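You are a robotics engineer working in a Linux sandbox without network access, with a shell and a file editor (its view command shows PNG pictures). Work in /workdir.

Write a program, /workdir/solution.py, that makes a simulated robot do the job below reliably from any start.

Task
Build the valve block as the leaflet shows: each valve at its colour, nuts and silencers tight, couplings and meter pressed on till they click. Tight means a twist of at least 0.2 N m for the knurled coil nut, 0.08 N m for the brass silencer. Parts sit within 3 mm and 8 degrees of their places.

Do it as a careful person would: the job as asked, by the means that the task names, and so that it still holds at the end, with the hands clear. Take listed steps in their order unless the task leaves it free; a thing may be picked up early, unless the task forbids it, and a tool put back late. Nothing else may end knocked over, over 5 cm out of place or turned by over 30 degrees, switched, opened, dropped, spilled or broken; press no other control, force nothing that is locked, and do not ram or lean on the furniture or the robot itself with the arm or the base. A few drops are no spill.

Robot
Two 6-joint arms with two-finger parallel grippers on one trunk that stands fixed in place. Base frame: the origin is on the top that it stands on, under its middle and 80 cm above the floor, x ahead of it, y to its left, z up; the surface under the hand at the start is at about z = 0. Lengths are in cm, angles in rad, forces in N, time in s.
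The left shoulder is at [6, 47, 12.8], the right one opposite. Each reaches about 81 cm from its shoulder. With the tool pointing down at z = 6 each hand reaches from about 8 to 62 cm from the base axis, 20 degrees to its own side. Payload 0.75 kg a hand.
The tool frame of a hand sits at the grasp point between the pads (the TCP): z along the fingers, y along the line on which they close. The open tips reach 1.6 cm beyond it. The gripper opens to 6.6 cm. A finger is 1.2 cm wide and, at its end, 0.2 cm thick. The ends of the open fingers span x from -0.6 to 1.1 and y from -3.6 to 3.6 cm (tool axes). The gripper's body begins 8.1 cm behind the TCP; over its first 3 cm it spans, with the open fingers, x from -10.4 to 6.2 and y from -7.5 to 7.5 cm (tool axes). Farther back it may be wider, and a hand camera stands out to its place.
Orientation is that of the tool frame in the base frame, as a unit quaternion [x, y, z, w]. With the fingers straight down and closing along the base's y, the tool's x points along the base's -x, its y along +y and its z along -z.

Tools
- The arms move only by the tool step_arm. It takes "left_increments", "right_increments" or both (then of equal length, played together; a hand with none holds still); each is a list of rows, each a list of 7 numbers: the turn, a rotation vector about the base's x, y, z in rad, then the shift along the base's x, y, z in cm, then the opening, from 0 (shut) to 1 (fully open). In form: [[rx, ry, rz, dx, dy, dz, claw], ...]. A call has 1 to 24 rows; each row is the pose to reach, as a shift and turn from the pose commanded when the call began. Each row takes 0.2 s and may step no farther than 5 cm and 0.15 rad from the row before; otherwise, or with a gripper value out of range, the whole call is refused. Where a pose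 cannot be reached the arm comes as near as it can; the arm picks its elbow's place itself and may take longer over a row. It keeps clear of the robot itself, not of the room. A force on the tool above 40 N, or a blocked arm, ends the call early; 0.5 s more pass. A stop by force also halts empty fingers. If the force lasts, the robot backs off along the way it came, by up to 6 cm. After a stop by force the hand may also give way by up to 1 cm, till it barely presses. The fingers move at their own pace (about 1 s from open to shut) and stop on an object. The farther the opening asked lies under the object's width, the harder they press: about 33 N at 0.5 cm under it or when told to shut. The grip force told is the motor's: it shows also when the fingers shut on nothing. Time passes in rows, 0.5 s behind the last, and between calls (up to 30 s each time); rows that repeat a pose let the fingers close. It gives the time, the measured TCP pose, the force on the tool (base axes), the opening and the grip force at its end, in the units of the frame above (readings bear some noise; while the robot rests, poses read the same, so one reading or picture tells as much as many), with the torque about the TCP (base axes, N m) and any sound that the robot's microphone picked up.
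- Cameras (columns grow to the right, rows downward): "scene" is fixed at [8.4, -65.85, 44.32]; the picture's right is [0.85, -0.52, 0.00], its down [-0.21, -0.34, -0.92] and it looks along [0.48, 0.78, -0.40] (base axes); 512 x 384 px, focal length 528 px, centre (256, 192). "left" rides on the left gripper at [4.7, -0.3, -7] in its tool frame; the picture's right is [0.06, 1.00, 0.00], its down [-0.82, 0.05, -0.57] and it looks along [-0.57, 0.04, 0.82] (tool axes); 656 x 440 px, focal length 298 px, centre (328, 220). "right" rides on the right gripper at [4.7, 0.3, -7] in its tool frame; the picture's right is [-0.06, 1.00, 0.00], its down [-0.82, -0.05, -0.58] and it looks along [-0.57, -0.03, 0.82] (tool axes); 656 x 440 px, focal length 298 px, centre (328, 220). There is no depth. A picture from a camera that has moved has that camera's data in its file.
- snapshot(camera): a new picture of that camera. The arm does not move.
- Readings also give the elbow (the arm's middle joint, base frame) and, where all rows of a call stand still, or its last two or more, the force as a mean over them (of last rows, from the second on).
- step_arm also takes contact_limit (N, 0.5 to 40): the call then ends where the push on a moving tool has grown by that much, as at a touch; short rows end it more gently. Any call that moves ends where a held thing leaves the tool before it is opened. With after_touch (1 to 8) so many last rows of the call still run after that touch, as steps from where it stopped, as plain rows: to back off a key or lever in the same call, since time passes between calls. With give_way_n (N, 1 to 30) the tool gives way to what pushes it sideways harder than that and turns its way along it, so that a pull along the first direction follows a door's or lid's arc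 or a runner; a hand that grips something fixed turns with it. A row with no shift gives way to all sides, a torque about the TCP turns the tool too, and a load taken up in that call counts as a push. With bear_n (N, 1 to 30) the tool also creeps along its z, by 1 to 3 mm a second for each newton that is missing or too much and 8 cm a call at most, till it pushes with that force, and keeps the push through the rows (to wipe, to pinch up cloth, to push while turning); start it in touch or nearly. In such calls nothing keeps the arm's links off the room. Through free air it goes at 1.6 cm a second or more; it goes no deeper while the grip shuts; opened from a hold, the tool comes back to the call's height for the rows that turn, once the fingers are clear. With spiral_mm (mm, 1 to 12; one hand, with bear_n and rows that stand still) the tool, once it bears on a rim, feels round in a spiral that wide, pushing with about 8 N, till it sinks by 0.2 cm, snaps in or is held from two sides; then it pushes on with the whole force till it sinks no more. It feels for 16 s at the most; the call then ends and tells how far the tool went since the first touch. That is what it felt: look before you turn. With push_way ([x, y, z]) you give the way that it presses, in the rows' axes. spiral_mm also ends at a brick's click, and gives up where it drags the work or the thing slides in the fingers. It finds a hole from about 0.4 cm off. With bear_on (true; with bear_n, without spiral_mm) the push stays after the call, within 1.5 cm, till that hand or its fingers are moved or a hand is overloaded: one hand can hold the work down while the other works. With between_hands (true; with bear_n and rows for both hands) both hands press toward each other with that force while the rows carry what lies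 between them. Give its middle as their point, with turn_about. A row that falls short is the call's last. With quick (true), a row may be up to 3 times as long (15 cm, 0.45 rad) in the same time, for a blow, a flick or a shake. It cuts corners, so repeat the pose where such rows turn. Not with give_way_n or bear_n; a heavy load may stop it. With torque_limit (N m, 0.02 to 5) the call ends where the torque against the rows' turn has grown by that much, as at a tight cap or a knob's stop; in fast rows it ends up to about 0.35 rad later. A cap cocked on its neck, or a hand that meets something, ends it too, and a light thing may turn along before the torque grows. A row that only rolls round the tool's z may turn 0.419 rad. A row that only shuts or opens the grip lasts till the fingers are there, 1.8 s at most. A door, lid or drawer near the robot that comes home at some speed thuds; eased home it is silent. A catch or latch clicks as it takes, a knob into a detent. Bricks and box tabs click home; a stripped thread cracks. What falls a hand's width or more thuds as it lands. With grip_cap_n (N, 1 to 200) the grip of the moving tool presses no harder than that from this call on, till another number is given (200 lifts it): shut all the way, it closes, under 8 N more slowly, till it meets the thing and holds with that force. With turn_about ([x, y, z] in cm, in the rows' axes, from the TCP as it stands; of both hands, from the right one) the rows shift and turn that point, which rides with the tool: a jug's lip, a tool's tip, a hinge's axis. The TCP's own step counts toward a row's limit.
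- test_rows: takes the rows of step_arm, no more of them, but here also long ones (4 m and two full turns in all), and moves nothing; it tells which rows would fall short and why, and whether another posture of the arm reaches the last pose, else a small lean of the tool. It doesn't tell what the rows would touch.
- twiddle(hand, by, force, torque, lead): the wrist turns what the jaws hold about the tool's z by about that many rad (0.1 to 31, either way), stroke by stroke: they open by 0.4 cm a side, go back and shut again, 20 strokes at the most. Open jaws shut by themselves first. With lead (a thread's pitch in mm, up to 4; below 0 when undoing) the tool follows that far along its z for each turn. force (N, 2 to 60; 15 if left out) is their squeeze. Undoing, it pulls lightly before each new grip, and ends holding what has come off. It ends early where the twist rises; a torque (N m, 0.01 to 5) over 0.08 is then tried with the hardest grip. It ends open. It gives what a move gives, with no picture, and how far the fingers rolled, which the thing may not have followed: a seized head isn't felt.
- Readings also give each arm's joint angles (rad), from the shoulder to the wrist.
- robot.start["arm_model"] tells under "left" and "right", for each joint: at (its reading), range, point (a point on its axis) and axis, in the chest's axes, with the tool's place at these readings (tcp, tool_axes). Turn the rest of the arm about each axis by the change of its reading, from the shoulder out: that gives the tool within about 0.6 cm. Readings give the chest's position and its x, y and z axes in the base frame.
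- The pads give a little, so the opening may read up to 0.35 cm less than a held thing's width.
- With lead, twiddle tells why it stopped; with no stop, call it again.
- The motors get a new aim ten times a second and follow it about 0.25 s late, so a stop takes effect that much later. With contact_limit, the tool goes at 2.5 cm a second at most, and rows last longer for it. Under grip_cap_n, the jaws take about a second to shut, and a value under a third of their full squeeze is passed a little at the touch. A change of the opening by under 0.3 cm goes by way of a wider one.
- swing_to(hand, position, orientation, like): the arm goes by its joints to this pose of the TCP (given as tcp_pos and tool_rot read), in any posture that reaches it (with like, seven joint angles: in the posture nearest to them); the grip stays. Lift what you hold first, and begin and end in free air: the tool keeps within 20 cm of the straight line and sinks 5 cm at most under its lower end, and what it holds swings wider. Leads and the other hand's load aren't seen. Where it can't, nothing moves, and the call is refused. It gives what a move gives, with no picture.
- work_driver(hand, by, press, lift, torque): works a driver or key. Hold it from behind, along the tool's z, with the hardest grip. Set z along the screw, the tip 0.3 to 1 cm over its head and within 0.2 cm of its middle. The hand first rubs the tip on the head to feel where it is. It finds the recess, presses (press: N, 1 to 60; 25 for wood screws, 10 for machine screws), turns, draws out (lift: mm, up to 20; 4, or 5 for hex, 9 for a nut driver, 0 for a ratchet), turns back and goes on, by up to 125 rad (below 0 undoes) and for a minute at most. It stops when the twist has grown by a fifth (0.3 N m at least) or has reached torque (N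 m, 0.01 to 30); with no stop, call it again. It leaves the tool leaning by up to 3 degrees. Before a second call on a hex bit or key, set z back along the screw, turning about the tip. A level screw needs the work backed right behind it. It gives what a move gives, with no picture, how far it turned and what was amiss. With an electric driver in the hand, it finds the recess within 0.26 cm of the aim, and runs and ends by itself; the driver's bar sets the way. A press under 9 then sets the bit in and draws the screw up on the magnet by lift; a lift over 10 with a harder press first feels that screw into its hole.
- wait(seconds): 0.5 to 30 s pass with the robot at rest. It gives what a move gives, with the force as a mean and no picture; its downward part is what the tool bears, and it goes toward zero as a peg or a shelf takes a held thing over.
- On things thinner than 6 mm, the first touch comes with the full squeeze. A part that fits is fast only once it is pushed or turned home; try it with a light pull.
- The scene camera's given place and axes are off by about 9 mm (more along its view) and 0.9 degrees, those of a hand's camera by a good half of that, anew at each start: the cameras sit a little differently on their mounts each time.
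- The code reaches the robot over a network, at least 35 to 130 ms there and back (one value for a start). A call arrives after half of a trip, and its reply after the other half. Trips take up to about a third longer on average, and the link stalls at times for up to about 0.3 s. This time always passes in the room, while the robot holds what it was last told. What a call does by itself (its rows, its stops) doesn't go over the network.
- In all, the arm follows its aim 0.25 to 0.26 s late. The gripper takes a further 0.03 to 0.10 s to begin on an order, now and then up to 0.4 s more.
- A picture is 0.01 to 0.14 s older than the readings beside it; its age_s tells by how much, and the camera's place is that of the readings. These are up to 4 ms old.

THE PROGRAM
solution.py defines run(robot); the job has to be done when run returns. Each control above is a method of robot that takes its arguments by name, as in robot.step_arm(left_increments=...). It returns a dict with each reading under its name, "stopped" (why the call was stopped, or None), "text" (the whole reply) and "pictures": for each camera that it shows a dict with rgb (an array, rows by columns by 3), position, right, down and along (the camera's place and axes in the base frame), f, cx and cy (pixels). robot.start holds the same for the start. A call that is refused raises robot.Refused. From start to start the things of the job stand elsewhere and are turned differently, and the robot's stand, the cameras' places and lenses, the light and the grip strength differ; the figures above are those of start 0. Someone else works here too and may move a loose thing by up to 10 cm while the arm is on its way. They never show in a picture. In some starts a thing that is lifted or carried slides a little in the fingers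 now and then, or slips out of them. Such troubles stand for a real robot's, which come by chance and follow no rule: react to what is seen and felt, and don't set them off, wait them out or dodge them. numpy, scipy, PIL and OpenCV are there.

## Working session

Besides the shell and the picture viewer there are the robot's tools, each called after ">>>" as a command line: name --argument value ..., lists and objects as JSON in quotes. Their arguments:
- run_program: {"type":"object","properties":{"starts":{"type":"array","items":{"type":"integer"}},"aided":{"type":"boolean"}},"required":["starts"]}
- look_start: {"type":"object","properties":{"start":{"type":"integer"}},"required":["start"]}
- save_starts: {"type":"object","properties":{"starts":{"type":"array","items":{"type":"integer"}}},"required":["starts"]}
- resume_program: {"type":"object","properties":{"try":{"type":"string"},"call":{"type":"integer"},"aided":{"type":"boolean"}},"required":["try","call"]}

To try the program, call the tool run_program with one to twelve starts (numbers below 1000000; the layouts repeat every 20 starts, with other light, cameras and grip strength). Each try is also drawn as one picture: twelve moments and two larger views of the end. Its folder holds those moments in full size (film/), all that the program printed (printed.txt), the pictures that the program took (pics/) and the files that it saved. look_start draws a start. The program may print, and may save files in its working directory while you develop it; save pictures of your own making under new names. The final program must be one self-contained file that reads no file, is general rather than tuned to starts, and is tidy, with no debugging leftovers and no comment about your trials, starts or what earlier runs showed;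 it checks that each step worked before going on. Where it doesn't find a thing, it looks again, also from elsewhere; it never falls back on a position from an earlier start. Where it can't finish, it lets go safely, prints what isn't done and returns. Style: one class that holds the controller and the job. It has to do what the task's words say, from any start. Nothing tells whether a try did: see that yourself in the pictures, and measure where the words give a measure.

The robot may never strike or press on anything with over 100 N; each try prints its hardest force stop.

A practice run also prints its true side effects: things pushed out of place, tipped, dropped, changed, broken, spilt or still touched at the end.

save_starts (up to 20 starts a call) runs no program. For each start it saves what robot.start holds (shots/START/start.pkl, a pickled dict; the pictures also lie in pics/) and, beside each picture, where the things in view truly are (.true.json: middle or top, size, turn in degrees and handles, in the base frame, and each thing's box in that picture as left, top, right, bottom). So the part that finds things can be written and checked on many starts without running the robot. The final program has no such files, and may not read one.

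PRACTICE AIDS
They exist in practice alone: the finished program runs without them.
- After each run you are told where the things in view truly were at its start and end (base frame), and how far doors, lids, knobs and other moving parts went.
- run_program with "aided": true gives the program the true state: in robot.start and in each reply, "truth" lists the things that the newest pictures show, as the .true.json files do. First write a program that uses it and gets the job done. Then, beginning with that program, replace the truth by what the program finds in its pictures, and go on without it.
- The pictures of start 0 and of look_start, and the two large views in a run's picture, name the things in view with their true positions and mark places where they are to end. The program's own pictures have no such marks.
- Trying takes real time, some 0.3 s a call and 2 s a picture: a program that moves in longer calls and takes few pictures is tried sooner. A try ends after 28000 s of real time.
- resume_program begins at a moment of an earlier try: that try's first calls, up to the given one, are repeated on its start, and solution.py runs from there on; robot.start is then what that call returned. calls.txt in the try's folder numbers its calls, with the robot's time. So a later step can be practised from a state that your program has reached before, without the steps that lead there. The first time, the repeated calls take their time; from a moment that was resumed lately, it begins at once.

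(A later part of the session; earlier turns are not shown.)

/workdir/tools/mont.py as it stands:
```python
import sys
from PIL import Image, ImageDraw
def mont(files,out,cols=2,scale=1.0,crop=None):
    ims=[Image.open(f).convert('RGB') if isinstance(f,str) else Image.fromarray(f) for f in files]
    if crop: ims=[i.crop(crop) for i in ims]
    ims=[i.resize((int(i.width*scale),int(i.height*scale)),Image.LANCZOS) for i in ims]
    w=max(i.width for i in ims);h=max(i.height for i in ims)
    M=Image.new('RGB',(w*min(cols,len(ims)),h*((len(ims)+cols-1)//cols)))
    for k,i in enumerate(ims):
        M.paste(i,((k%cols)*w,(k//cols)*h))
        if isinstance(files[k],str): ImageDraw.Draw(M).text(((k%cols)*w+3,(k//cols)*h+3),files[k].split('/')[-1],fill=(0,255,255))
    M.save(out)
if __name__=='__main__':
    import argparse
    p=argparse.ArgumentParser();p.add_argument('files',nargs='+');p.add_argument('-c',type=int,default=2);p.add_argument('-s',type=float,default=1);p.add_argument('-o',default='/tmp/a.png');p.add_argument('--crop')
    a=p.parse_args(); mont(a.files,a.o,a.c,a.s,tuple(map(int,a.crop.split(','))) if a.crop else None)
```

```bash
cd /workdir; ls; ls src dev tools; wc -l src/* dev/*.py; cat src/a_geo.py src/b_fit.py
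```

```text
dev
pics
runs
shots
solution.py
src
start0
tools
dev:
__pycache__
ba.py
basic.py
h.py
kin0.py
survey.pkl
vis0.py
x.py

src:
a_geo.py
b_fit.py
c_arm.py
d_models.py
e_find.py
f_job.py

tools:
__pycache__
ba0.py
ba1.py
ba2.py
conv.py
f0.py
f1.py
f2.py
f3.py
k5.py
k6.py
kin1.py
kin2.py
kin3.py
kin4.py
m1.py
m2.py
m3.py
mont.py
n1.py
n2.py
p0.py
p1.py
p2.py
showlog.py
sv.py
t1.py
zoom.py
   66 src/a_geo.py
  159 src/b_fit.py
   58 src/c_arm.py
   73 src/d_models.py
   35 src/e_find.py
  191 src/f_job.py
   38 dev/ba.py
   34 dev/basic.py
   21 dev/h.py
   27 dev/kin0.py
   81 dev/vis0.py
  106 dev/x.py
  889 total
"""Builds the valve block with two soft arms that are guided by their hand cameras.

Lengths are in cm. A pose is a 4x4 matrix, a twist is [turn, shift].
"""
from collections import namedtuple
from types import SimpleNamespace

import cv2
import numpy as np
from numpy.linalg import inv, norm
from scipy.spatial import ConvexHull
from scipy.spatial.transform import Rotation

DEG = np.pi / 180
UP = np.array([0.0, 0.0, 1.0])


# ---------------------------------------------------------------- geometry

def pose(turn=(0, 0, 0), shift=(0, 0, 0)):
    """A pose from a rotation (vector or matrix) and a shift."""
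    result = np.eye(4)
    turn = np.array(turn, float)
    result[:3, :3] = turn if turn.ndim == 2 else cv2.Rodrigues(turn)[0]
    result[:3, 3] = shift
    return result


def at(x=0.0, y=0.0, z=0.0, yaw=0.0):
    return pose(UP * yaw, (x, y, z))


def apply(frame, points):
    return np.asarray(points, float) @ frame[:3, :3].T + frame[:3, 3]


def twist(start, end):
    """The turn and the shift that lead from one pose to another, in their common axes."""
    turn = Rotation.from_matrix(end[:3, :3] @ start[:3, :3].T).as_rotvec()
    return np.r_[turn, end[:3, 3] - start[:3, 3]]


def moved(frame, step):
    return pose(pose(step[:3])[:3, :3] @ frame[:3, :3], frame[:3, 3] + step[3:])


def raised(frame, height):
    return at(z=height) @ frame


def tilt_of(frame):
    return np.arccos(np.clip(frame[2, 2], -1, 1))


def yaw_of(frame):
    return np.arctan2(frame[1, 0] - frame[0, 1], frame[0, 0] + frame[1, 1])


def wrapped(angle):
    return (angle + np.pi) % (2 * np.pi) - np.pi


def pointing(place, yaw=0.0, pitch=0.0, roll=0.0):
    """A tool pose with the fingers down; a positive pitch points them away from the camera."""
    turn = Rotation.from_euler("ZYX", [yaw, -pitch, roll])
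    return pose(turn.as_matrix() @ np.diag([-1.0, 1.0, -1.0]), place)


# ---------------------------------------------------------------- outlines in pictures

# A model is a list of convex shapes. A body shows its outline and hides what is behind it,
# a face shows its rim from the front. The tint is what a shape has more of than its surroundings.
Shape = namedtuple("Shape", "points tint weight planes")
TINTS = {"any": (0, 0, 0), "red": (1, -.7, -.3), "yellow": (.5, .5, -1), "blue": (-1, 0, 1),
         "green": (-.8, 1, -.2), "brass": (.7, .3, -1), "dark": (-.4, -.4, -.4), "light": (.4, .4, .4)}


def body(*layers, tint="any", weight=1.0):
    points = np.vstack(layers)
    return Shape(points, tint, weight, np.unique(ConvexHull(points).equations.round(5), axis=0))


def face(points, tint="any", weight=1.0):
    return Shape(np.array(points, float), tint, weight, None)


def ring(radius, z, x=0.0, y=0.0, corners=28):
    angle = np.arange(corners) * 2 * np.pi / corners
    return np.c_[x + radius * np.cos(angle), y + radius * np.sin(angle), np.full(corners, z)]


def rectangle(x0, x1, y0, y1, z):
    return np.array([[x0, y0, z], [x1, y0, z], [x1, y1, z], [x0, y1, z]], float)


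def placed(model, frame, weight=1.0):
    result = []
    for shape in model:
        planes = None if shape.planes is None else shape.planes @ inv(frame)
        result.append(Shape(apply(frame, shape.points), shape.tint, shape.weight * weight, planes))
    return result


def project(view, points):
    return points[..., :2] / np.maximum(points[..., 2:], 0.3) * view.focal + view.centre


def silhouette(view, model, frame, grow=0):
    """The pixels that a model covers; frame is its pose in the camera's axes."""
    mask = np.zeros(view.image.shape[:2], np.uint8)
    for shape in model:
        points = apply(frame, shape.points)
        if points[:, 2].max() > 1:
            cv2.fillConvexPoly(mask, cv2.convexHull(project(view, points).round().astype(np.int32)), 1)
    return cv2.dilate(mask, np.ones((2 * grow + 1,) * 2)) > 0


def behind(planes, eye, points):
    """Which points a convex body hides from the eye."""
    start = planes[:, :3] @ eye + planes[:, 3] - 0.02
    rate = (points - eye) @ planes[:, :3].T + 1e-12
    enter = np.where(rate < 0, -start / rate, 0).max(1)
    leave = np.where(rate > 0, -start / rate, 1).min(1)
    return (enter < leave) & (enter < 0.993)


def outline(view, model, frame, hidden=None):
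    """Points on a model's visible edges, with their normals in the picture, tints and weights."""
    eye = inv(frame)[:3, 3]
    rows = [np.zeros((0, 10))]
    for index, shape in enumerate(model):
        corners = shape.points
        seen = apply(frame, corners)
        if shape.weight == 0 or seen[:, 2].min() < 1:
            continue
        if shape.planes is None:
            normal = np.cross(corners[1] - corners[0], corners[2] - corners[1])
            if normal @ (eye - corners[0]) < 0.15 * norm(normal) * norm(eye - corners[0]):
                continue
        pixels = project(view, seen)
        first = cv2.convexHull(pixels.astype(np.float32), returnPoints=False).ravel()
        second = np.roll(first, -1)
        lengths = norm(pixels[second] - pixels[first], axis=1)
        ends = np.r_[0, np.cumsum(lengths)]
        along = np.arange(1.5, ends[-1], max(3, ends[-1] / 250))
        side = np.searchsorted(ends, along) - 1
        a, b = first[side], second[side]
        share = (along - ends[side]) / lengths[side]
        share = share * seen[a, 2] / (share * seen[a, 2] + (1 - share) * seen[b, 2])
        points = corners[a] + share[:, None] * (corners[b] - corners[a])
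        normals = (pixels[b] - pixels[a])[:, ::-1] * [1, -1] / lengths[side, None]
        normals *= np.sign(np.sum(normals * (pixels[a] - pixels.mean(0)), 1))[:, None]
        rows.append(np.c_[points, normals, np.tile([*TINTS[shape.tint], shape.weight, index], (len(a), 1))])
    rows = np.vstack(rows)
    pixels = project(view, apply(frame, rows[:, :3])).round().astype(int)
    inside = np.all((pixels > 3) & (pixels < np.array(view.image.shape[1::-1]) - 4), 1)
    if hidden is not None:
        inside[inside] = ~hidden[pixels[inside, 1], pixels[inside, 0]]
    rows = rows[inside]
    for index, shape in enumerate(model):
        if shape.planes is not None:
            rows = rows[~behind(shape.planes, eye, rows[:, :3]) | (rows[:, 9] == index)]
    return SimpleNamespace(points=rows[:, :3], normals=rows[:, 3:5], tints=rows[:, 5:8],
                           weights=rows[:, 8], shapes=rows[:, 9].astype(int))


def nearest_edges(view, pixels, normals, tints, reach):
    """How far along each normal the best edge lies, and how strong it is."""
    steps = np.arange(-reach - 1, reach + 1.01, 0.5)
    profile = 0
    for aside in (-1, 0, 1):
        grid = pixels[:, None] + steps[:, None] * normals[:, None] + aside * (normals[:, ::-1] * [1, -1])[:, None]
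        profile = profile + cv2.remap(view.image, grid.astype(np.float32), None, cv2.INTER_LINEAR,
                                      borderMode=cv2.BORDER_REPLICATE) / 3
    drop, steps = profile[:, :-2] - profile[:, 2:], steps[1:-1]
    strength = np.where(tints.any(1)[:, None], np.einsum("nsc,nc->ns", drop, tints), 0.6 * norm(drop, axis=2))
    middle = strength[:, 1:-1]
    merit = np.where((middle >= strength[:, 2:]) & (middle > strength[:, :-2]),
                     middle * np.exp(-0.8 * (steps[1:-1] / reach) ** 2), -1)
    best, every = merit.argmax(1) + 1, np.arange(len(pixels))
    before, peak, after = (strength[every, best + k] for k in (-1, 0, 1))
    shift = np.clip(0.5 * (before - after) / np.minimum(before - 2 * peak + after, -1e-6), -0.5, 0.5)
    return steps[best] + 0.5 * shift, np.where(merit.max(1) > 0, peak, 0)


def fit(sights, model, guess, spread, reaches=(10, 6, 4, 3, 2), start=None):
    """Moves a model till its edges lie on those of the pictures.

    A sight is (view, pose of the guess's parent frame in the camera, mask of hidden pixels).
    The spread says how far the pose may lie from the guess, as a twist in the model's axes.
    """
    frame = guess if start is None else start
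    prior = np.diag(1 / np.square(spread))
    result = SimpleNamespace(pose=frame, score=0.0, count=0, information=prior, edges=[])
    for reach in reaches:
        found = []
        for view, parent, hidden in sights:
            edges = outline(view, model, parent @ frame, hidden)
            if len(edges.points):
                pixels = project(view, apply(parent @ frame, edges.points))
                shift, strength = nearest_edges(view, pixels, edges.normals, edges.tints, reach)
                edges.goal = np.sum(pixels * edges.normals, 1) + shift
                edges.sharp = np.clip((strength - 1.5) / 5, 0, 1)
                found.append((view, parent, edges))
        if not found:
            return result
        for step in range(4):
            information, pull = prior.copy(), prior @ twist(np.eye(4), inv(frame) @ guess)
            for view, parent, edges in found:
                seen = apply(parent @ frame, edges.points)
                edges.miss = edges.goal - np.sum(project(view, seen) * edges.normals, 1)
                slope = np.c_[edges.normals, -np.sum(edges.normals * seen[:, :2], 1) / seen[:, 2]]
                slope = slope * view.focal / seen[:, 2:] @ (parent @ frame)[:3, :3]
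                slope = np.c_[np.cross(edges.points, slope), slope]
                trust = edges.weights * edges.sharp / (1 + (edges.miss / max(0.6, reach / (1.5 + step))) ** 2) ** 2
                information += slope.T @ (slope * trust[:, None])
                pull += slope.T @ (trust * edges.miss)
            change = np.linalg.solve(information, pull)
            frame = frame @ pose(change[:3], change[3:])
    result.edges = [edges for _, _, edges in found]
    weights = np.concatenate([edges.weights for edges in result.edges])
    hits = np.concatenate([edges.sharp / (1 + (edges.miss / 1.1) ** 4) for edges in result.edges])
    result.pose, result.information, result.count = frame, information, weights.sum()
    result.score = weights @ hits / (weights.sum() + 5)
    return result
```

```bash
cd /workdir; cat src/c_arm.py src/d_models.py src/e_find.py
```

```text
# ---------------------------------------------------------------- arm kinematics

JOINTS = [0, 1, 3, 4, 5, 6]
WRIST = np.array([0.0, 0.0, -20.0])   # in tool axes
REACH = 59.3   # from the shoulder to the wrist, with the elbow still a little bent


def arm_of(start, name):
    """The joint axes of an arm, from the robot's own description."""
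    model = start["arm_model"][name]
    chest = pose(Rotation.from_matrix(np.transpose(start["chest axes"])).as_matrix(), start["chest position"])
    axes = np.array(model["axis"], float)[JOINTS] @ chest[:3, :3].T
    tool = pose(Rotation.from_matrix(np.transpose(model["tool_axes"])).as_matrix(), model["tcp"])
    return SimpleNamespace(home=np.array(model["at"])[JOINTS], limits=np.array(model["range"])[JOINTS],
                           axes=axes / norm(axes, axis=1)[:, None], tool=chest @ tool,
                           points=apply(chest, np.array(model["point"])[JOINTS]))


def forward(arm, angles):
    """The tool's pose and the twist of the tool for each radian of each joint."""
    frame, axes, points = np.eye(4), [], []
    for axis, point, angle in zip(arm.axes, arm.points, angles - arm.home):
        axes.append(frame[:3, :3] @ axis)
        points.append(apply(frame, point))
        turn = cv2.Rodrigues(axis * angle)[0]
        frame = frame @ pose(turn, point - turn @ point)
    frame = frame @ arm.tool
    return frame, np.c_[axes, np.cross(axes, frame[:3, 3] - points)].T


def inverse(arm, frame, angles):
    """The joint angles for a pose, nearest to the given ones; None where there are none."""
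    for _ in range(40):
        now, jacobian = forward(arm, angles)
        error = twist(now, frame)
        if np.abs(error).max() < 1e-4:
            return angles
        step = np.linalg.lstsq(jacobian, error, rcond=None)[0]
        angles = angles + step * min(1, 0.5 / np.abs(step).max())
    return None


def wrist_offset(arm, tool):
    return apply(tool, WRIST) - arm.points[1]


def posture(arm, tool):
    """The joint angles for a pose with the elbow up; None where it is out of reach."""
    wrist, home = wrist_offset(arm, tool), wrist_offset(arm, arm.tool)
    if norm(wrist) > REACH:
        return None
    seed = arm.home.copy()
    seed[0] += np.arctan2(np.cross(home, wrist)[2], home[:2] @ wrist[:2]) * arm.axes[0, 2]
    turned, jacobian = forward(arm, seed)
    seed[5] += twist(turned, tool)[:3] @ jacobian[:3, 5]
    return inverse(arm, tool, seed)


# ---------------------------------------------------------------- the things of the job

TIP = np.array([0.39, 0.0, 1.55])   # middle of the finger tips, in tool axes
FULL_OPENING = 6.6


def fingers(width):
    """The two fingers in tool axes."""
    wedge = [[0.89, -0.01, 1.53], [-0.1, -0.01, 1.53], [0.89, 0.16, 1.53], [-0.1, 0.16, 1.53],
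             [-2.53, 0.68, -5.07], [2.57, 0.68, -5.07], [2.18, 3.17, -5.07], [-0.73, 3.17, -5.07]]
    knuckle = [ring(0.8, y, 2.27, -4.97, 12)[:, [0, 2, 1]] for y in (0.4, 2.9)]
    root = [[x, y, z] for x, z in ((2.6, -5), (-2.4, -4.6), (2.6, -6), (-2.4, -7)) for y in (0.6, 3.6)]
    return [body((np.array(points) + [0, width / 2, 0]) * [1, side, 1], tint="dark", weight=weight)
            for side in (-1, 1) for points, weight in ((wedge, 1), (np.vstack(knuckle), 0), (root, 0))]


def cylinder(radius, z0, z1, x=0.0, y=0.0, corners=28, **looks):
    return body(ring(radius, z0, x, y, corners), ring(radius, z1, x, y, corners), **looks)


def bore(radius, height, x=0.0, tint="dark"):
    """Both mouths of a hole that runs through a part."""
    return [face(ring(radius, height, x), tint), face(ring(radius, 0, x)[::-1], tint)]


def plate(height, tint):
    """The shape that gaskets and valves share; x points to the dowel hole."""
    corners = [(1.7, 1.25), (-1.7, 1.25), (-1.7, -1.25), (1.7, -1.25)]
    rim = np.vstack([ring(0.35, 0, x, y, 16)[np.arange(4 * k, 4 * k + 5) % 16] for k, (x, y) in enumerate(corners)])
    return [body(rim, rim + UP * height, tint=tint), *bore(0.425, height), *bore(0.27, height, 1.36)]


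def valve(tint):
    button = body(*(ring(0.4, x, 0.9)[:, ::-1] for x in (-2.05, -2.3)), tint="dark", weight=0.3)
    return plate(2.6, tint) + [button]


COLOUR_PLACES = {"red": -6.0, "yellow": 0.0, "blue": 6.0}
STUD_TOP, NIPPLE_TOP, PORT_TOP = 7.02, 1.42, 0.81
COUPLING_X, METER_PLACE, SILENCER_PLACES = -4.6, (-1.5, 11.8), [(-4.1, -11.8), (1.1, -11.8)]
MARK_X, FLOOR = -2.8, -2.2


def manifold():
    """The base of the valve block. Its frame, on the top face at the middle stud, is the job's frame."""
    top = rectangle(-5.98, 2.98, -13.94, 13.94, 0)
    model = [body(top, top - UP * 2.12, weight=0.05), face(top, weight=0.2)]
    for tint, y in COLOUR_PLACES.items():
        model += [face(rectangle(MARK_X - 0.25, MARK_X + 0.25, y - 1.5, y + 1.5, 0.01), tint),
                  face(rectangle(-1.93, -0.39, y - 2.1, y + 2.1, -6.01)[:, ::-1], tint),
                  body(ring(0.39, 0, 0, y), ring(0.39, STUD_TOP - 0.1, 0, y), ring(0.29, STUD_TOP, 0, y), weight=0.5),
                  cylinder(0.24, 0, 1.16, 1.4, y, weight=0.5)]
    for x, y in [(COUPLING_X, y) for y in COLOUR_PLACES.values()] + [METER_PLACE]:
        model += [cylinder(0.69, 0, 0.3, x, y, 6, tint="brass"),
                  body(ring(0.32, 0.3, x, y), ring(0.32, 1.21, x, y), ring(0.21, NIPPLE_TOP, x, y), tint="brass")]
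    return model + [cylinder(0.385, 0, PORT_TOP, x, y, tint="brass") for x, y in SILENCER_PLACES]


MODELS = {
    "gasket": plate(0.6, "green"),
    **{tint + " valve": valve(tint) for tint in COLOUR_PLACES},
    "coil": [cylinder(1.49, 0.03, 2.57, tint="dark"), face(ring(1.47, 2.58), weight=0.3),
             face(ring(1.47, 0.02)[::-1], weight=0.3), *bore(0.425, 2.58)],
    "nut": [cylinder(1.28, 0.55, 1.46, weight=0.5), cylinder(0.78, 0, 0.55, weight=0.5), face(ring(1.265, 1.47)),
            face(ring(1.27, 0.55)[::-1], weight=0.3), face(ring(0.76, 0)[::-1], weight=0.5), *bore(0.45, 1.47, tint="any")],
    "coupling": [cylinder(0.79, 1.5, 2.57, tint="blue"), cylinder(0.75, 0, 1.5, weight=0.2), *bore(0.29, 2.58)],
    "silencer": [body(ring(0.83, 0.9), ring(0.635, 2.8), ring(0.54, 2.95), tint="brass"),
                 cylinder(0.93, 0, 0.9, corners=6, tint="brass"), face(ring(0.93, 0.9, corners=6), weight=0.3)],
    "meter": [cylinder(1.98, 1.4, 3.28, tint="dark"), cylinder(0.95, 0, 1.4, tint="brass", weight=0.5),
              face(ring(1.83, 3.29), "light", 2)],
}


# ---------------------------------------------------------------- finding things

def colour_map(image, tint):
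    """How surely each pixel has a colour, from 0 to 1."""
    red, green, blue = np.moveaxis(image / (image.sum(2, keepdims=True) + 30), 2, 0)
    excess = {"red": (red - green - 0.15) / 0.1, "yellow": (np.minimum(red, green) - blue - 0.14) / 0.1,
              "blue": (blue - red - 0.1) / 0.1, "green": (green - red - 0.08) / 0.08}
    return excess[tint].clip(0, 1)


def find_manifold(view, camera, model):
    """Fits the manifold wherever a red, a yellow and a blue patch lie in a row, as its marks do."""
    patches = {}
    for tint in COLOUR_PLACES:
        pixels = (colour_map(view.image, tint) > 0.4) & ~view.hidden
        _, _, sizes, middles = cv2.connectedComponentsWithStats(pixels.astype(np.uint8))
        patches[tint] = middles[(sizes[:, 4] > 20) & (sizes[:, 4] < 2500)]
    guesses = []
    for ends in ((red, blue) for red in patches["red"] for blue in patches["blue"]):
        rays = np.c_[(ends - view.centre) / view.focal, np.ones(2)] @ camera[:3, :3].T
        rays /= -rays[:, 2:]
        row = rays[1] - rays[0]
        middle = camera[:3, 3] + rays.mean(0) * (COLOUR_PLACES["blue"] - COLOUR_PLACES["red"]) / norm(row)
        gaps = norm(patches["yellow"] - project(view, apply(inv(camera), middle)), axis=1)
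        if -2 < middle[2] < 10 and np.any(gaps < 0.12 * norm(ends[1] - ends[0])):
            marks = at(*middle, np.arctan2(row[1], row[0]) - np.pi / 2)
            guesses += [marks @ pose((0, lean, 0)) @ offset
                        for offset in (at(-MARK_X), at(6, 0, 1.1)) for lean in (0, -4 * DEG, 4 * DEG)]
    for guess in guesses:
        found = fit([(view, inv(camera), view.hidden)], model, guess, [0.1] * 3 + [3] * 3, (14, 8, 4, 2))
        if found.score > 0.75 and found.count > 200:
            return found.pose
    return None
```

```bash
cd /workdir; cat src/f_job.py; cat dev/h.py
```

```text
# ---------------------------------------------------------------- the controller and the job

PLAY = np.array([0.3, 1.5, 0.5, 0.4, 0.45, 0.4]) * DEG   # command that a joint's friction takes up when it turns back


class ValveBlockJob:
    """Calibrates both arms on the manifold, then fetches, fits and checks one part after the other."""

    def __init__(self, robot):
        self.robot = robot
        self.reply = robot.start
        self.base = np.eye(4)   # the robot's base in the manifold's frame
        self.scene = manifold()
        self.hands = [self.new_hand("left", 1), self.new_hand("right", -1)]

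    def new_hand(self, name, side):
        start = self.robot.start
        arm = arm_of(start, name)
        tool = self.read_pose(name)
        angles = inverse(arm, tool, arm.home)
        mount = inv(tool) @ self.camera_pose(start["pictures"][name])
        return SimpleNamespace(name=name, side=side, arm=arm, angles=angles, aim=angles, slack=np.zeros(6),
                               opening=1.0, mount=mount, camera=mount, errors=np.zeros(12), sightings=[])

    # ------------------------------------------------------------ readings

    def read_pose(self, name):
        return pose(Rotation.from_quat(self.reply[name + "_tool_rot"]).as_matrix(), self.reply[name + "_tcp_pos"])

    @staticmethod
    def camera_pose(picture):
        axes = np.transpose([picture["right"], picture["down"], picture["along"]])
        return pose(Rotation.from_matrix(axes).as_matrix(), picture["position"])

    def width(self, hand):
        return self.reply[hand.name + "_grip_width"]

    def note_pose(self, hand, tool, near):
        angles = inverse(hand.arm, tool, near)
        angles = near if angles is None else angles
        hand.slack = (hand.slack - (angles - hand.angles)).clip(-PLAY / 2, PLAY / 2)
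        hand.angles = angles

    def tool(self, hand, angles=None):
        """Where the hand truly is, in the manifold's frame."""
        angles = hand.angles if angles is None else angles
        return self.base @ forward(hand.arm, angles + hand.errors[:6])[0] @ pose(hand.errors[6:9], hand.errors[9:])

    def angles_for(self, hand, tool):
        """The readings at which the hand has this pose, or None if it can't take it."""
        angles = posture(hand.arm, inv(self.base) @ tool @ inv(pose(hand.errors[6:9], hand.errors[9:])))
        if angles is None:
            return None
        angles = wrapped(angles - hand.errors[:6])
        return angles if np.all(np.abs(angles - hand.arm.limits.mean(1)) < np.ptp(hand.arm.limits, 1) / 2 - 0.06) else None

    # ------------------------------------------------------------ moving

    def call(self, hand, control, /, **arguments):
        self.reply = getattr(self.robot, control)(**arguments)
        self.note_pose(hand, self.read_pose(hand.name), np.array(self.reply[hand.name + "_joint angles"])[JOINTS])
        return self.reply

    def play(self, hand, aims, **options):
        """Commands these joint angles row by row; tells whether all rows ran."""
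        for first in range(0, len(aims), 24):
            part = aims[first:first + 24]
            start = forward(hand.arm, hand.aim)[0]
            rows = [[*twist(start, forward(hand.arm, aim)[0]).tolist(), hand.opening] for aim in part]
            hand.slack = hand.slack + part[-1] - hand.aim
            hand.aim = part[-1]
            self.call(hand, "step_arm", **{hand.name + "_increments": rows}, **options)
            if self.reply["stopped"] or "out of reach" in self.reply["text"]:
                hand.aim, hand.slack = hand.angles, np.zeros(6)
                return False
        return True

    def rows_to(self, hand, start, end, pace):
        """Eases from one set of joint angles to another, by at most pace cm a row."""
        span = twist(forward(hand.arm, start)[0], forward(hand.arm, end)[0])
        turn = max(norm(span[:3]), np.abs(end - start).max())
        count = int(np.ceil(max(norm(span[3:]) / pace, turn / min(0.125, 0.05 * pace), 0.3) * 1.1 + 0.6))
        while True:
            shares = np.cumsum(np.minimum(np.minimum(np.arange(1, count + 1), np.arange(count, 0, -1)), 2.5))
            aims = [start + (end - start) * share / shares[-1] for share in shares]
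            frames = [forward(hand.arm, aim)[0] for aim in [start] + aims]
            steps = np.array([twist(a, b) for a, b in zip(frames, frames[1:])])
            if norm(steps[:, :3], axis=1).max() < 0.14 and norm(steps[:, 3:], axis=1).max() < 4.7:
                return aims
            count += 1

    def move(self, hand, *goals, pace=4.0, **options):
        """Moves through joint readings; a joint that turns back first takes up its play."""
        aims, lead, slack = [], hand.aim - hand.angles, hand.slack
        for start, goal in zip([hand.angles, *goals], goals):
            needed = np.where(np.abs(goal - start) > 0.04 * DEG, np.sign(goal - start) * 0.45 * PLAY, slack)
            lead, slack = lead + needed - slack, needed
            aims += self.rows_to(hand, start + lead, goal + lead, pace)
        return self.play(hand, aims, **options)

    @staticmethod
    def shouldered(hand, angles, height):
        """These angles, with the hand lifted by the shoulder alone, which doesn't make it sway."""
        return angles + np.eye(6)[1] * height / forward(hand.arm, angles)[1][5, 1]

    # ------------------------------------------------------------ seeing

    def look(self, hand):
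        """A picture of the hand's camera, taken at rest."""
        for _ in range(4):
            before = forward(hand.arm, hand.angles)[0]
            picture = self.robot.snapshot(camera=hand.name)["pictures"][hand.name]
            tool = self.camera_pose(picture) @ inv(hand.mount)
            self.note_pose(hand, tool, hand.angles)
            if norm(tool[:3, 3] - before[:3, 3]) < 0.13:
                break
        view = SimpleNamespace(image=cv2.GaussianBlur(picture["rgb"].astype(np.float32), (0, 0), 0.7),
                               focal=picture["f"], centre=np.array([picture["cx"], picture["cy"]]) - 0.5,
                               hand=hand, angles=hand.angles, width=self.width(hand))
        self.frame_view(view)
        return view

    def frame_view(self, view):
        view.tool = self.tool(view.hand, view.angles)
        view.camera = view.tool @ view.hand.camera
        view.hidden = silhouette(view, fingers(view.width), inv(view.hand.camera), 4)

    def calibrate_camera(self, hand, views):
        """Finds the camera's true place on the hand from the fingers, which alone stay sharp in a mean of views."""
        mean = SimpleNamespace(**{**vars(views[0]), "image": np.mean([view.image for view in views], 0)})
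        fits = [fit([(mean, inv(hand.mount), None)], fingers(mean.width), np.eye(4), [0.5 * DEG] * 3 + [0.4] * 3,
                    (30, 15, 8, 4, 2), at(x, 0, z)) for x in (-0.6, 0, 0.6) for z in (-0.8, 0, 0.8)]
        best = max(fits, key=lambda found: found.score)
        hand.camera = inv(best.pose) @ hand.mount
        return best.score > 0.8

    def calibrate_arms(self):
        """Fits the base's place and each arm's errors to all sightings of the manifold."""
        spread = np.r_[0.15 * DEG, 0.15 * DEG, 1, 30, 30, 30, np.tile([2 * DEG] * 6 + [0.3 * DEG] * 3 + [0.06] * 3, 2)]
        noise = np.array([0.25 * DEG] * 3 + [0.08] * 3)
        for tolerance in (100, 30, 8, 4, 4):
            level = np.r_[np.cross(UP, self.base[:3, 2])[:2], np.zeros(4)]
            information = np.diag(spread ** -2.0)
            pull = -information @ np.r_[level, self.hands[0].errors, self.hands[1].errors]
            for index, hand in enumerate(self.hands):
                for angles, seen in hand.sightings:
                    tool = self.tool(hand, angles)
                    slope = np.zeros((6, 30))
                    slope[:, :6] = np.eye(6)
                    slope[3:, :3] = np.cross(np.eye(3), tool[:3, 3]).T
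                    joints = np.kron(np.eye(2), self.base[:3, :3]) @ forward(hand.arm, angles + hand.errors[:6])[1]
                    slope[:, 6 + 12 * index:18 + 12 * index] = np.c_[joints, np.kron(np.eye(2), tool[:3, :3])]
                    slope, miss = slope / noise[:, None], twist(tool, seen) / noise
                    trust = 1 / (1 + (norm(miss) / tolerance) ** 2)
                    information += trust * slope.T @ slope
                    pull += trust * slope.T @ miss
            change = np.linalg.solve(information, pull)
            self.base = pose(change[:3], change[3:6]) @ self.base
            for hand, errors in zip(self.hands, change[6:].reshape(2, 12)):
                hand.errors = hand.errors + errors

    def sight_manifold(self, view, search=False):
        """Corrects a view's pose by the manifold in it; tells whether that could be seen."""
        block = None
        if view.hand.sightings:
            found = fit([(view, inv(view.camera), view.hidden)], self.scene, np.eye(4), [1 * DEG] * 3 + [0.5] * 3,
                        (12, 6, 3, 2))
            if found.score > 0.55 and found.count > 120:
                block = found.pose
        if block is None and search:
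            block = find_manifold(view, inv(self.base) @ view.camera, self.scene)
            if block is not None:
                if not any(hand.sightings for hand in self.hands):
                    self.base = inv(at(*block[:3, 3], yaw_of(block)))
                    self.frame_view(view)
                block = self.base @ block
        if block is None:
            return False
        view.tool, view.camera = inv(block) @ view.tool, inv(block) @ view.camera
        return True

    def follow_manifold(self, view):
        """Shifts the job's frame to where a view shows the manifold, whose board may slide."""
        expected = view.tool
        if not self.sight_manifold(view):
            return False
        turn = twist(expected, view.tool)[2]
        self.base = at(*view.tool[:3, 3], turn) @ at(*-expected[:3, 3]) @ self.base
        return True
"dev helpers: loads the source pieces into one namespace"
import glob,pickle,sys,os,time
_files=sorted(glob.glob('/workdir/src/*.py'))
for _f in _files: exec(compile(open(_f).read(),_f,'exec'))
sys.path.insert(0,'/workdir/tools')
from mont import mont
np.set_printoptions(precision=2,suppress=True,linewidth=200)
def campose(p): return pose(Rotation.from_matrix(np.array([p['right'],p['down'],p['along']]).T).as_matrix(),p['position'])
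def rT(read,h): return pose(Rotation.from_quat(read[h+'_tool_rot']).as_matrix(),read[h+'_tcp_pos'])
def mkview(p): return SimpleNamespace(image=cv2.GaussianBlur(p['rgb'].astype(np.float32),(0,0),.7),focal=p['f'],centre=np.array([p['cx'],p['cy']])-.5,rgb=p['rgb'])
def draw(view,frame,edges,sc=2,im=None,gamma=.7):
    if im is None: im=cv2.resize((255*(np.clip(view.image,0,255)/255.)**gamma).astype(np.uint8),None,fx=sc,fy=sc,interpolation=cv2.INTER_CUBIC)
    for u,e,w in zip(project(view,apply(frame,edges.points)),edges.miss,edges.sharp):
        cv2.circle(im,(int((u[0]+.5)*sc),int((u[1]+.5)*sc)),1,(0,255,0) if abs(e)<.9 and w>.3 else (255,0,255) if w>.3 else (0,120,255),-1)
    return im
def load(run): return pickle.load(open(f'/workdir/runs/{run}/log.pkl','rb'))
def views(run):
    D=load(run); V=[]
    for d in D['views']:
        v=SimpleNamespace(**d); v.image=v.image.astype(np.float32); v.hidden=silhouette(v,fingers(v.width),inv(v.eye),4); V.append(v)
    return D,V
```

```bash
cd /workdir; cat dev/x.py; cat solution.py; cat tools/sv.py
```

```text
from h import *
import functools
class Proxy:
    def __init__(p,robot): p.robot=robot; p.start=robot.start; p.Refused=robot.Refused; p.n=0; p.last=None
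    def __getattr__(p,name):
        def f(**k):
            r=getattr(p.robot,name)(**k); p.n+=1; p.last=r; return r
        return f
class X(ValveBlockJob):
    def __init__(s,robot,resume=None):
        robot=Proxy(robot); s.log=[]; s.tag=''; s.calls=[]
        if resume:
            d=pickle.load(open(resume,'rb')); robot.n=d.pop('n'); vars(s).update(d); s.robot=robot
        else: super().__init__(robot)
    def checkpoint(s,name,**extra):
        pickle.dump(dict(n=s.robot.n,reply={k:v for k,v in s.reply.items() if k!='pictures'},base=s.base,scene=s.scene,hands=s.hands,**extra),open(name+'.pkl','wb')); print('CHECKPOINT',name,s.robot.n)
    def call(s,hand,control,/,**k):
        r=super().call(hand,control,**k); n=hand.name
        s.calls.append(dict(n=s.robot.n,hand=n,t=r['t'],angles=hand.angles,aim=hand.aim,F=r[n+'_ft_force'],M=r[n+'_moment'],opt={a:b for a,b in k.items() if 'incr' not in a},stopped=r['stopped'],tag=s.tag)); return r
    def true(s,name,near):
        c=apply(inv(s.base),near); T=[t for t in s.robot.last.get('truth',[]) if name in t['name']]
        if T: t=min(T,key=lambda t:norm(t['centre']-c)); print('   TRUE',t['name'],t['centre'],t['yaw'],t['tilt'],np.array(t['foot_top_z'])-4.5)
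    def look(s,hand):
        v=super().look(hand); s.log.append(v); v.tag=s.tag; v.truth=s.robot.last.get('truth'); return v
    def save(s):
        L=[]
        for v in s.log:
            d=dict(vars(v)); d['image']=v.image.round().clip(0,255).astype(np.uint8); d['hand']=v.hand.name; d['eye']=v.hand.camera; d.pop('hidden'); L.append(d)
        pickle.dump(dict(base=s.base,start=s.robot.start,views=L,calls=s.calls,arms={h.name:h.arm for h in s.hands}),open('log.pkl','wb'))
    def goto(s,hand,T,**k): return s.move(hand,s.angles_for(hand,T),**k)
    def park(s,hand): s.goto(hand,s.base@pointing([22,38*hand.side,25]))
    def setup(s,hands):
        for h in s.hands: s.park(h)
        for h in hands:
            V=[]
            for x,y,p in((20,28,0),(31,32,0),(41,30,12),(38,12,15),(29,10,0)):
                s.goto(h,s.base@pointing([x,y*h.side,23],0,p*DEG)); V.append(s.look(h))
            print('camera',s.calibrate_camera(h,V),twist(h.mount,h.camera))
            for v in V[::-1]:
                s.frame_view(v)
                if s.sight_manifold(v,True): h.sightings.append((v.angles,v.tool)); s.calibrate_arms()
            for yaw,pi,ro,dist in((0,0,0,24),(0,28,0,23),(0,10,-25,26),(-55,0,0,23),(-100,28,0,28)):
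                T=pointing([0,0,0],yaw*h.side*DEG,pi*DEG,ro*h.side*DEG); T[:3,3]=np.array([-2,0,0])-T[:3,:3]@(np.array([-.2,0,.98])*dist+[4.7,0,-7]); T[2,3]=max(T[2,3],13.5)
                while s.angles_for(h,T) is None: w=s.base[:3,:3]@wrist_offset(h.arm,inv(s.base)@T); T[:2,3]-=w[:2]/norm(w[:2])
                s.goto(h,T); v=s.look(h); t=v.tool; ok=s.sight_manifold(v,True); d=twist(t,v.tool); print(ok,d[:3]/DEG,d[3:])
                if ok: h.sightings.append((v.angles,v.tool)); s.calibrate_arms()
            print(inv(s.base)[:3,3],yaw_of(s.base)/DEG,h.errors[:6]/DEG)
            s.park(h)
    def seen(s,h):
        v=s.look(h); ok=s.sight_manifold(v); assert ok; return v
    def extra(s): return [l for l in s.reply['text'].split('\n') if not l.startswith(('left_','right_','chest','t:','left joints','right joints','stopped'))]
    def settle(s,h,T,tol=(.12,.15),tries=6,verbose=True):
        goal=s.angles_for(h,T); es=[]
        for k in range(tries+1):
            e=twist(s.tool(h),T); es.append(e[3:])
            if norm(e[3:5])<tol[0] and abs(e[5])<tol[1] and norm(e[:3])<1.2*DEG or k==tries: break
            d=goal-h.angles; d=np.where(abs(d)>.1*DEG,d*.8,0)
            s.move(h,h.angles+d)
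        if verbose: print('  settle',*es)
    def part(s,v,name,guess,spread=None,reaches=(14,8,5,3,2)):
        return fit([(v,inv(v.camera),v.hidden)],MODELS[name],guess,spread or [.1*DEG,.1*DEG,.3,1,1,.01],reaches)
    def grip(s,h,o,n=1,**k):
        h.opening=float(np.clip(o/6.6,0,1)); s.play(h,[h.aim]*n,**k)
    def state(s,h,tag=''):
        r=s.reply; print(tag,'t',r['t'],'F',r[h.name+'_ft_force'],'M',r[h.name+'_moment'],'w',s.width(h),r[h.name+'_gripper_force'],'lag',(h.angles-h.aim)/DEG,r['stopped'] or '',s.extra() or '')
    def pick(s,h,name,P,yaw,tip,width):
        G=lambda P:at(*P[:3,3],yaw_of(P) if 'valve' in name or name=='gasket' else 0)@pointing([0,0,tip+1.55],yaw)@at(-.3 if name=='gasket' else 0)
        T=raised(G(P),5.5); up=T.copy(); up[2,3]=13; h.opening=min(1,(width+2)/6.6)
        while s.angles_for(h,up) is None: w=s.base[:3,:3]@wrist_offset(h.arm,inv(s.base)@up); up[:2,3]-=w[:2]/norm(w[:2])
        s.move(h,s.angles_for(h,up),s.angles_for(h,T))
        s.tag=name+' pre'; v=s.look(h); r=s.part(v,name,P); print(name,'score',round(r.score,2),twist(P,r.pose)[3:],'arrive',twist(s.tool(h),T)[3:]); P=r.pose
        s.goto(h,raised(G(P),2),pace=1.5); s.settle(h,raised(G(P),2),(.25,.5),2)
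        s.goto(h,G(P),pace=1); s.settle(h,G(P),(.15,.15),4)
        s.tag=name+' at'; v=s.look(h); r=s.part(v,name,P); print(' at score',round(r.score,2),twist(P,r.pose)[3:],'in hand',(inv(v.tool)@r.pose)[:3,3]); held=inv(v.tool)@r.pose
        s.grip(h,0); s.state(h,'shut')
        s.move(h,s.shouldered(h,h.angles,1.2),s.angles_for(h,raised(G(P),4)),pace=1.5); s.move(h,s.angles_for(h,up)); s.state(h,'up')
        return s.inhand(h,name,held)[0]
    def inhand(s,h,name,held,v=None):
        s.tag=name+' held'; v=v or s.look(h)
        r=fit([(v,inv(h.camera),v.hidden)],MODELS[name],held,[3*DEG]*3+[.5]*3 if 'valve' in name or name=='gasket' else [.05*DEG]*2+[.3,.3,.3,.004],(16,8,4,3,2)); d=twist(pose((0,np.pi,0)),r.pose)
        print(' held score',round(r.score,2),d[:3]/DEG,d[3:]); return r.pose,v
    def measure(s,h,name,held):
        s.tag=name+' fit'; v=s.look(h); held,_=s.inhand(h,name,held,v); v.hidden=v.hidden|silhouette(v,MODELS[name],inv(h.camera)@held,4); t=v.tool; ok=s.follow_manifold(v); P=v.tool@held
        print('  part at',P[:3,3],'rot',twist(np.eye(4),P)[:3]/DEG,'block',ok,'drift',twist(t,v.tool)[3:]); s.true(name,P[:3,3]); return held,P,twist(t,v.tool)
    def hover(s,h,name,held,seat,tol=.1,tries=5):
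        T=seat@inv(held); up=T.copy(); up[2,3]=max(12,T[2,3]+1); s.goto(h,up); s.goto(h,raised(T,1.5)); s.goto(h,raised(T,.4),pace=1); s.settle(h,T,(.2,.3),3)
        for k in range(tries):
            held,P,dr=s.measure(h,name,held); e=twist(P,seat)
            if norm(e[3:5])<tol: break
            s.settle(h,seat@inv(held),(tol*.8,.3),3)
        return held,P
    def raw(s,h,rows,**k):
        start=forward(h.arm,h.aim)[0]; p0=s.tool(h)
        s.call(h,'step_arm',**{h.name+'_increments':[[*map(float,r),h.opening] for r in rows]},**k); s.state(h,str(k)); print('   moved',twist(p0,s.tool(h))[3:])
    def roll(s,h,to,step=.4,**k):
        a=h.aim.copy(); b=a.copy(); b[5]=to; n=int(np.ceil(abs(to-a[5])/step)); p0=s.tool(h); q0=h.angles[5]
        axis=forward(h.arm,a)[0][:3,2]*np.sign(forward(h.arm,a)[1][:3,5]@forward(h.arm,a)[0][:3,2])
        s.play(h,[a+(b-a)*(i+1)/n for i in range(n)],**k); s.state(h,'roll '+str(k)); print('   rolled',round(h.angles[5]-q0,2),'moved',twist(p0,s.tool(h))[3:])
    def probe(s,h):
        "finds the commanded pose by going up and down"
        pass
    def release(s,h,w):
        h.aim=h.angles; s.grip(h,w,3); s.state(h,'open')
        T=s.tool(h); s.move(h,s.shouldered(h,h.angles,1),*[s.angles_for(h,raised(T,z)) for z in np.arange(2.5,12-T[2,3],2.5)],pace=2); s.tag='after'; return s.look(h)
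    def tw(s,h,**k):
        p0=s.tool(h); s.call(h,'twiddle',hand=h.name,**k); s.state(h,str(k)); d=twist(p0,s.tool(h)); print('   moved',d[:3]/DEG,d[3:]); h.aim=h.angles
import sys; sys.path.insert(0,'/workdir/dev')
from x import *
def run(robot):
    s=X(robot); s.tag='survey'; s.setup(s.hands)
    try:
        T={}
        for v in s.log:
            s.frame_view(v)
            for t in v.truth: T[t['name'],tuple(t['centre'])]=t
        seen=set()
        P=[]
        for t in T.values():
            if t['name']=='valve block' or not any(k in t['name'] for k in('valve','coil','coupl','silen','meter')): continue
            if t['tilt']>3 or t['name'] not in seen and 'red' not in t['name']: P.append(t)
            if t['tilt']<=3: seen.add(t['name'])
        for h in s.hands:
            for t in P:
                if (t['centre'][1]>0)!=(h.side>0): continue
                c=apply(s.base,t['centre'])
                for yaw in((0,-60*h.side) if t['tilt']>3 else (0,)):
                    for pitch in(0,12,24,36):
                        G=pointing(c,yaw*DEG,pitch*DEG)@at(0,0,-7.3)
                        if s.angles_for(h,G) is not None: break
                    else: continue
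                    up=G.copy(); up[2,3]=13
                    while s.angles_for(h,up) is None: w=s.base[:3,:3]@wrist_offset(h.arm,inv(s.base)@up); up[:2,3]-=w[:2]/norm(w[:2])
                    s.move(h,s.angles_for(h,up),s.angles_for(h,G)); s.tag=t['name']; v=s.look(h); v.target=t; s.goto(h,up)
            s.park(h)
    finally: s.save()
import sys,pickle; sys.path.insert(0,'/workdir/tools')
from mont import mont
import cv2,numpy as np
L=pickle.load(open('/workdir/runs/'+sys.argv[1]+'/log.pkl','rb'))['views']
if len(sys.argv)==2: print([(i,v['tag']) for i,v in enumerate(L)]); sys.exit()
idx=eval(sys.argv[2]); cols=int(sys.argv[3]); sc=float(sys.argv[4])
crop=tuple(map(int,sys.argv[5].split(','))) if len(sys.argv)>5 else None
ims=[]
for i in idx:
    im=(255*(L[i]['image']/255.)**.75).astype(np.uint8)
    if crop: im=im[crop[1]:crop[3],crop[0]:crop[2]].copy()
    im=cv2.resize(im,None,fx=sc,fy=sc,interpolation=cv2.INTER_CUBIC if sc>1 else cv2.INTER_AREA)
    cv2.putText(im,f"{i} {L[i]['tag']}",(3,14),0,0.5,(0,255,255),1); ims.append(im)
mont(ims,'/tmp/a.png',cols)
```

```bash
cd /workdir; python tools/sv.py 015_start122; python tools/sv.py 015_start122 "[0,1,2,3,4,10,11,12,13,14]" 3 0.8; ls shots | head -30; cat tools/mont.py
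```

```text
[(0, 'survey'), (1, 'survey'), (2, 'survey'), (3, 'survey'), (4, 'survey'), (5, 'survey'), (6, 'survey'), (7, 'survey'), (8, 'survey'), (9, 'survey'), (10, 'survey'), (11, 'survey'), (12, 'survey'), (13, 'survey'), (14, 'survey'), (15, 'survey'), (16, 'survey'), (17, 'survey'), (18, 'survey'), (19, 'survey'), (20, 'valve gasket'), (21, 'blue valve'), (22, 'solenoid coil'), (23, 'yellow valve'), (24, 'yellow valve'), (25, 'solenoid coil'), (26, 'solenoid coil'), (27, 'knurled coil nut'), (28, 'outlet coupling'), (29, 'brass silencer')]
0
1
10
11
12
13
14
15
16
17
18
19
2
3
4
5
6
7
8
9
import sys
from PIL import Image, ImageDraw
def mont(files,out,cols=2,scale=1.0,crop=None):
    ims=[Image.open(f).convert('RGB') if isinstance(f,str) else Image.fromarray(f) for f in files]
    if crop: ims=[i.crop(crop) for i in ims]
    ims=[i.resize((int(i.width*scale),int(i.height*scale)),Image.LANCZOS) for i in ims]
    w=max(i.width for i in ims);h=max(i.height for i in ims)
    M=Image.new('RGB',(w*min(cols,len(ims)),h*((len(ims)+cols-1)//cols)))
    for k,i in enumerate(ims):
        M.paste(i,((k%cols)*w,(k//cols)*h))
        if isinstance(files[k],str): ImageDraw.Draw(M).text(((k%cols)*w+3,(k//cols)*h+3),files[k].split('/')[-1],fill=(0,255,255))
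    M.save(out)
if __name__=='__main__':
    import argparse
    p=argparse.ArgumentParser();p.add_argument('files',nargs='+');p.add_argument('-c',type=int,default=2);p.add_argument('-s',type=float,default=1);p.add_argument('-o',default='/tmp/a.png');p.add_argument('--crop')
    a=p.parse_args(); mont(a.files,a.o,a.c,a.s,tuple(map(int,a.crop.split(','))) if a.crop else None)
```

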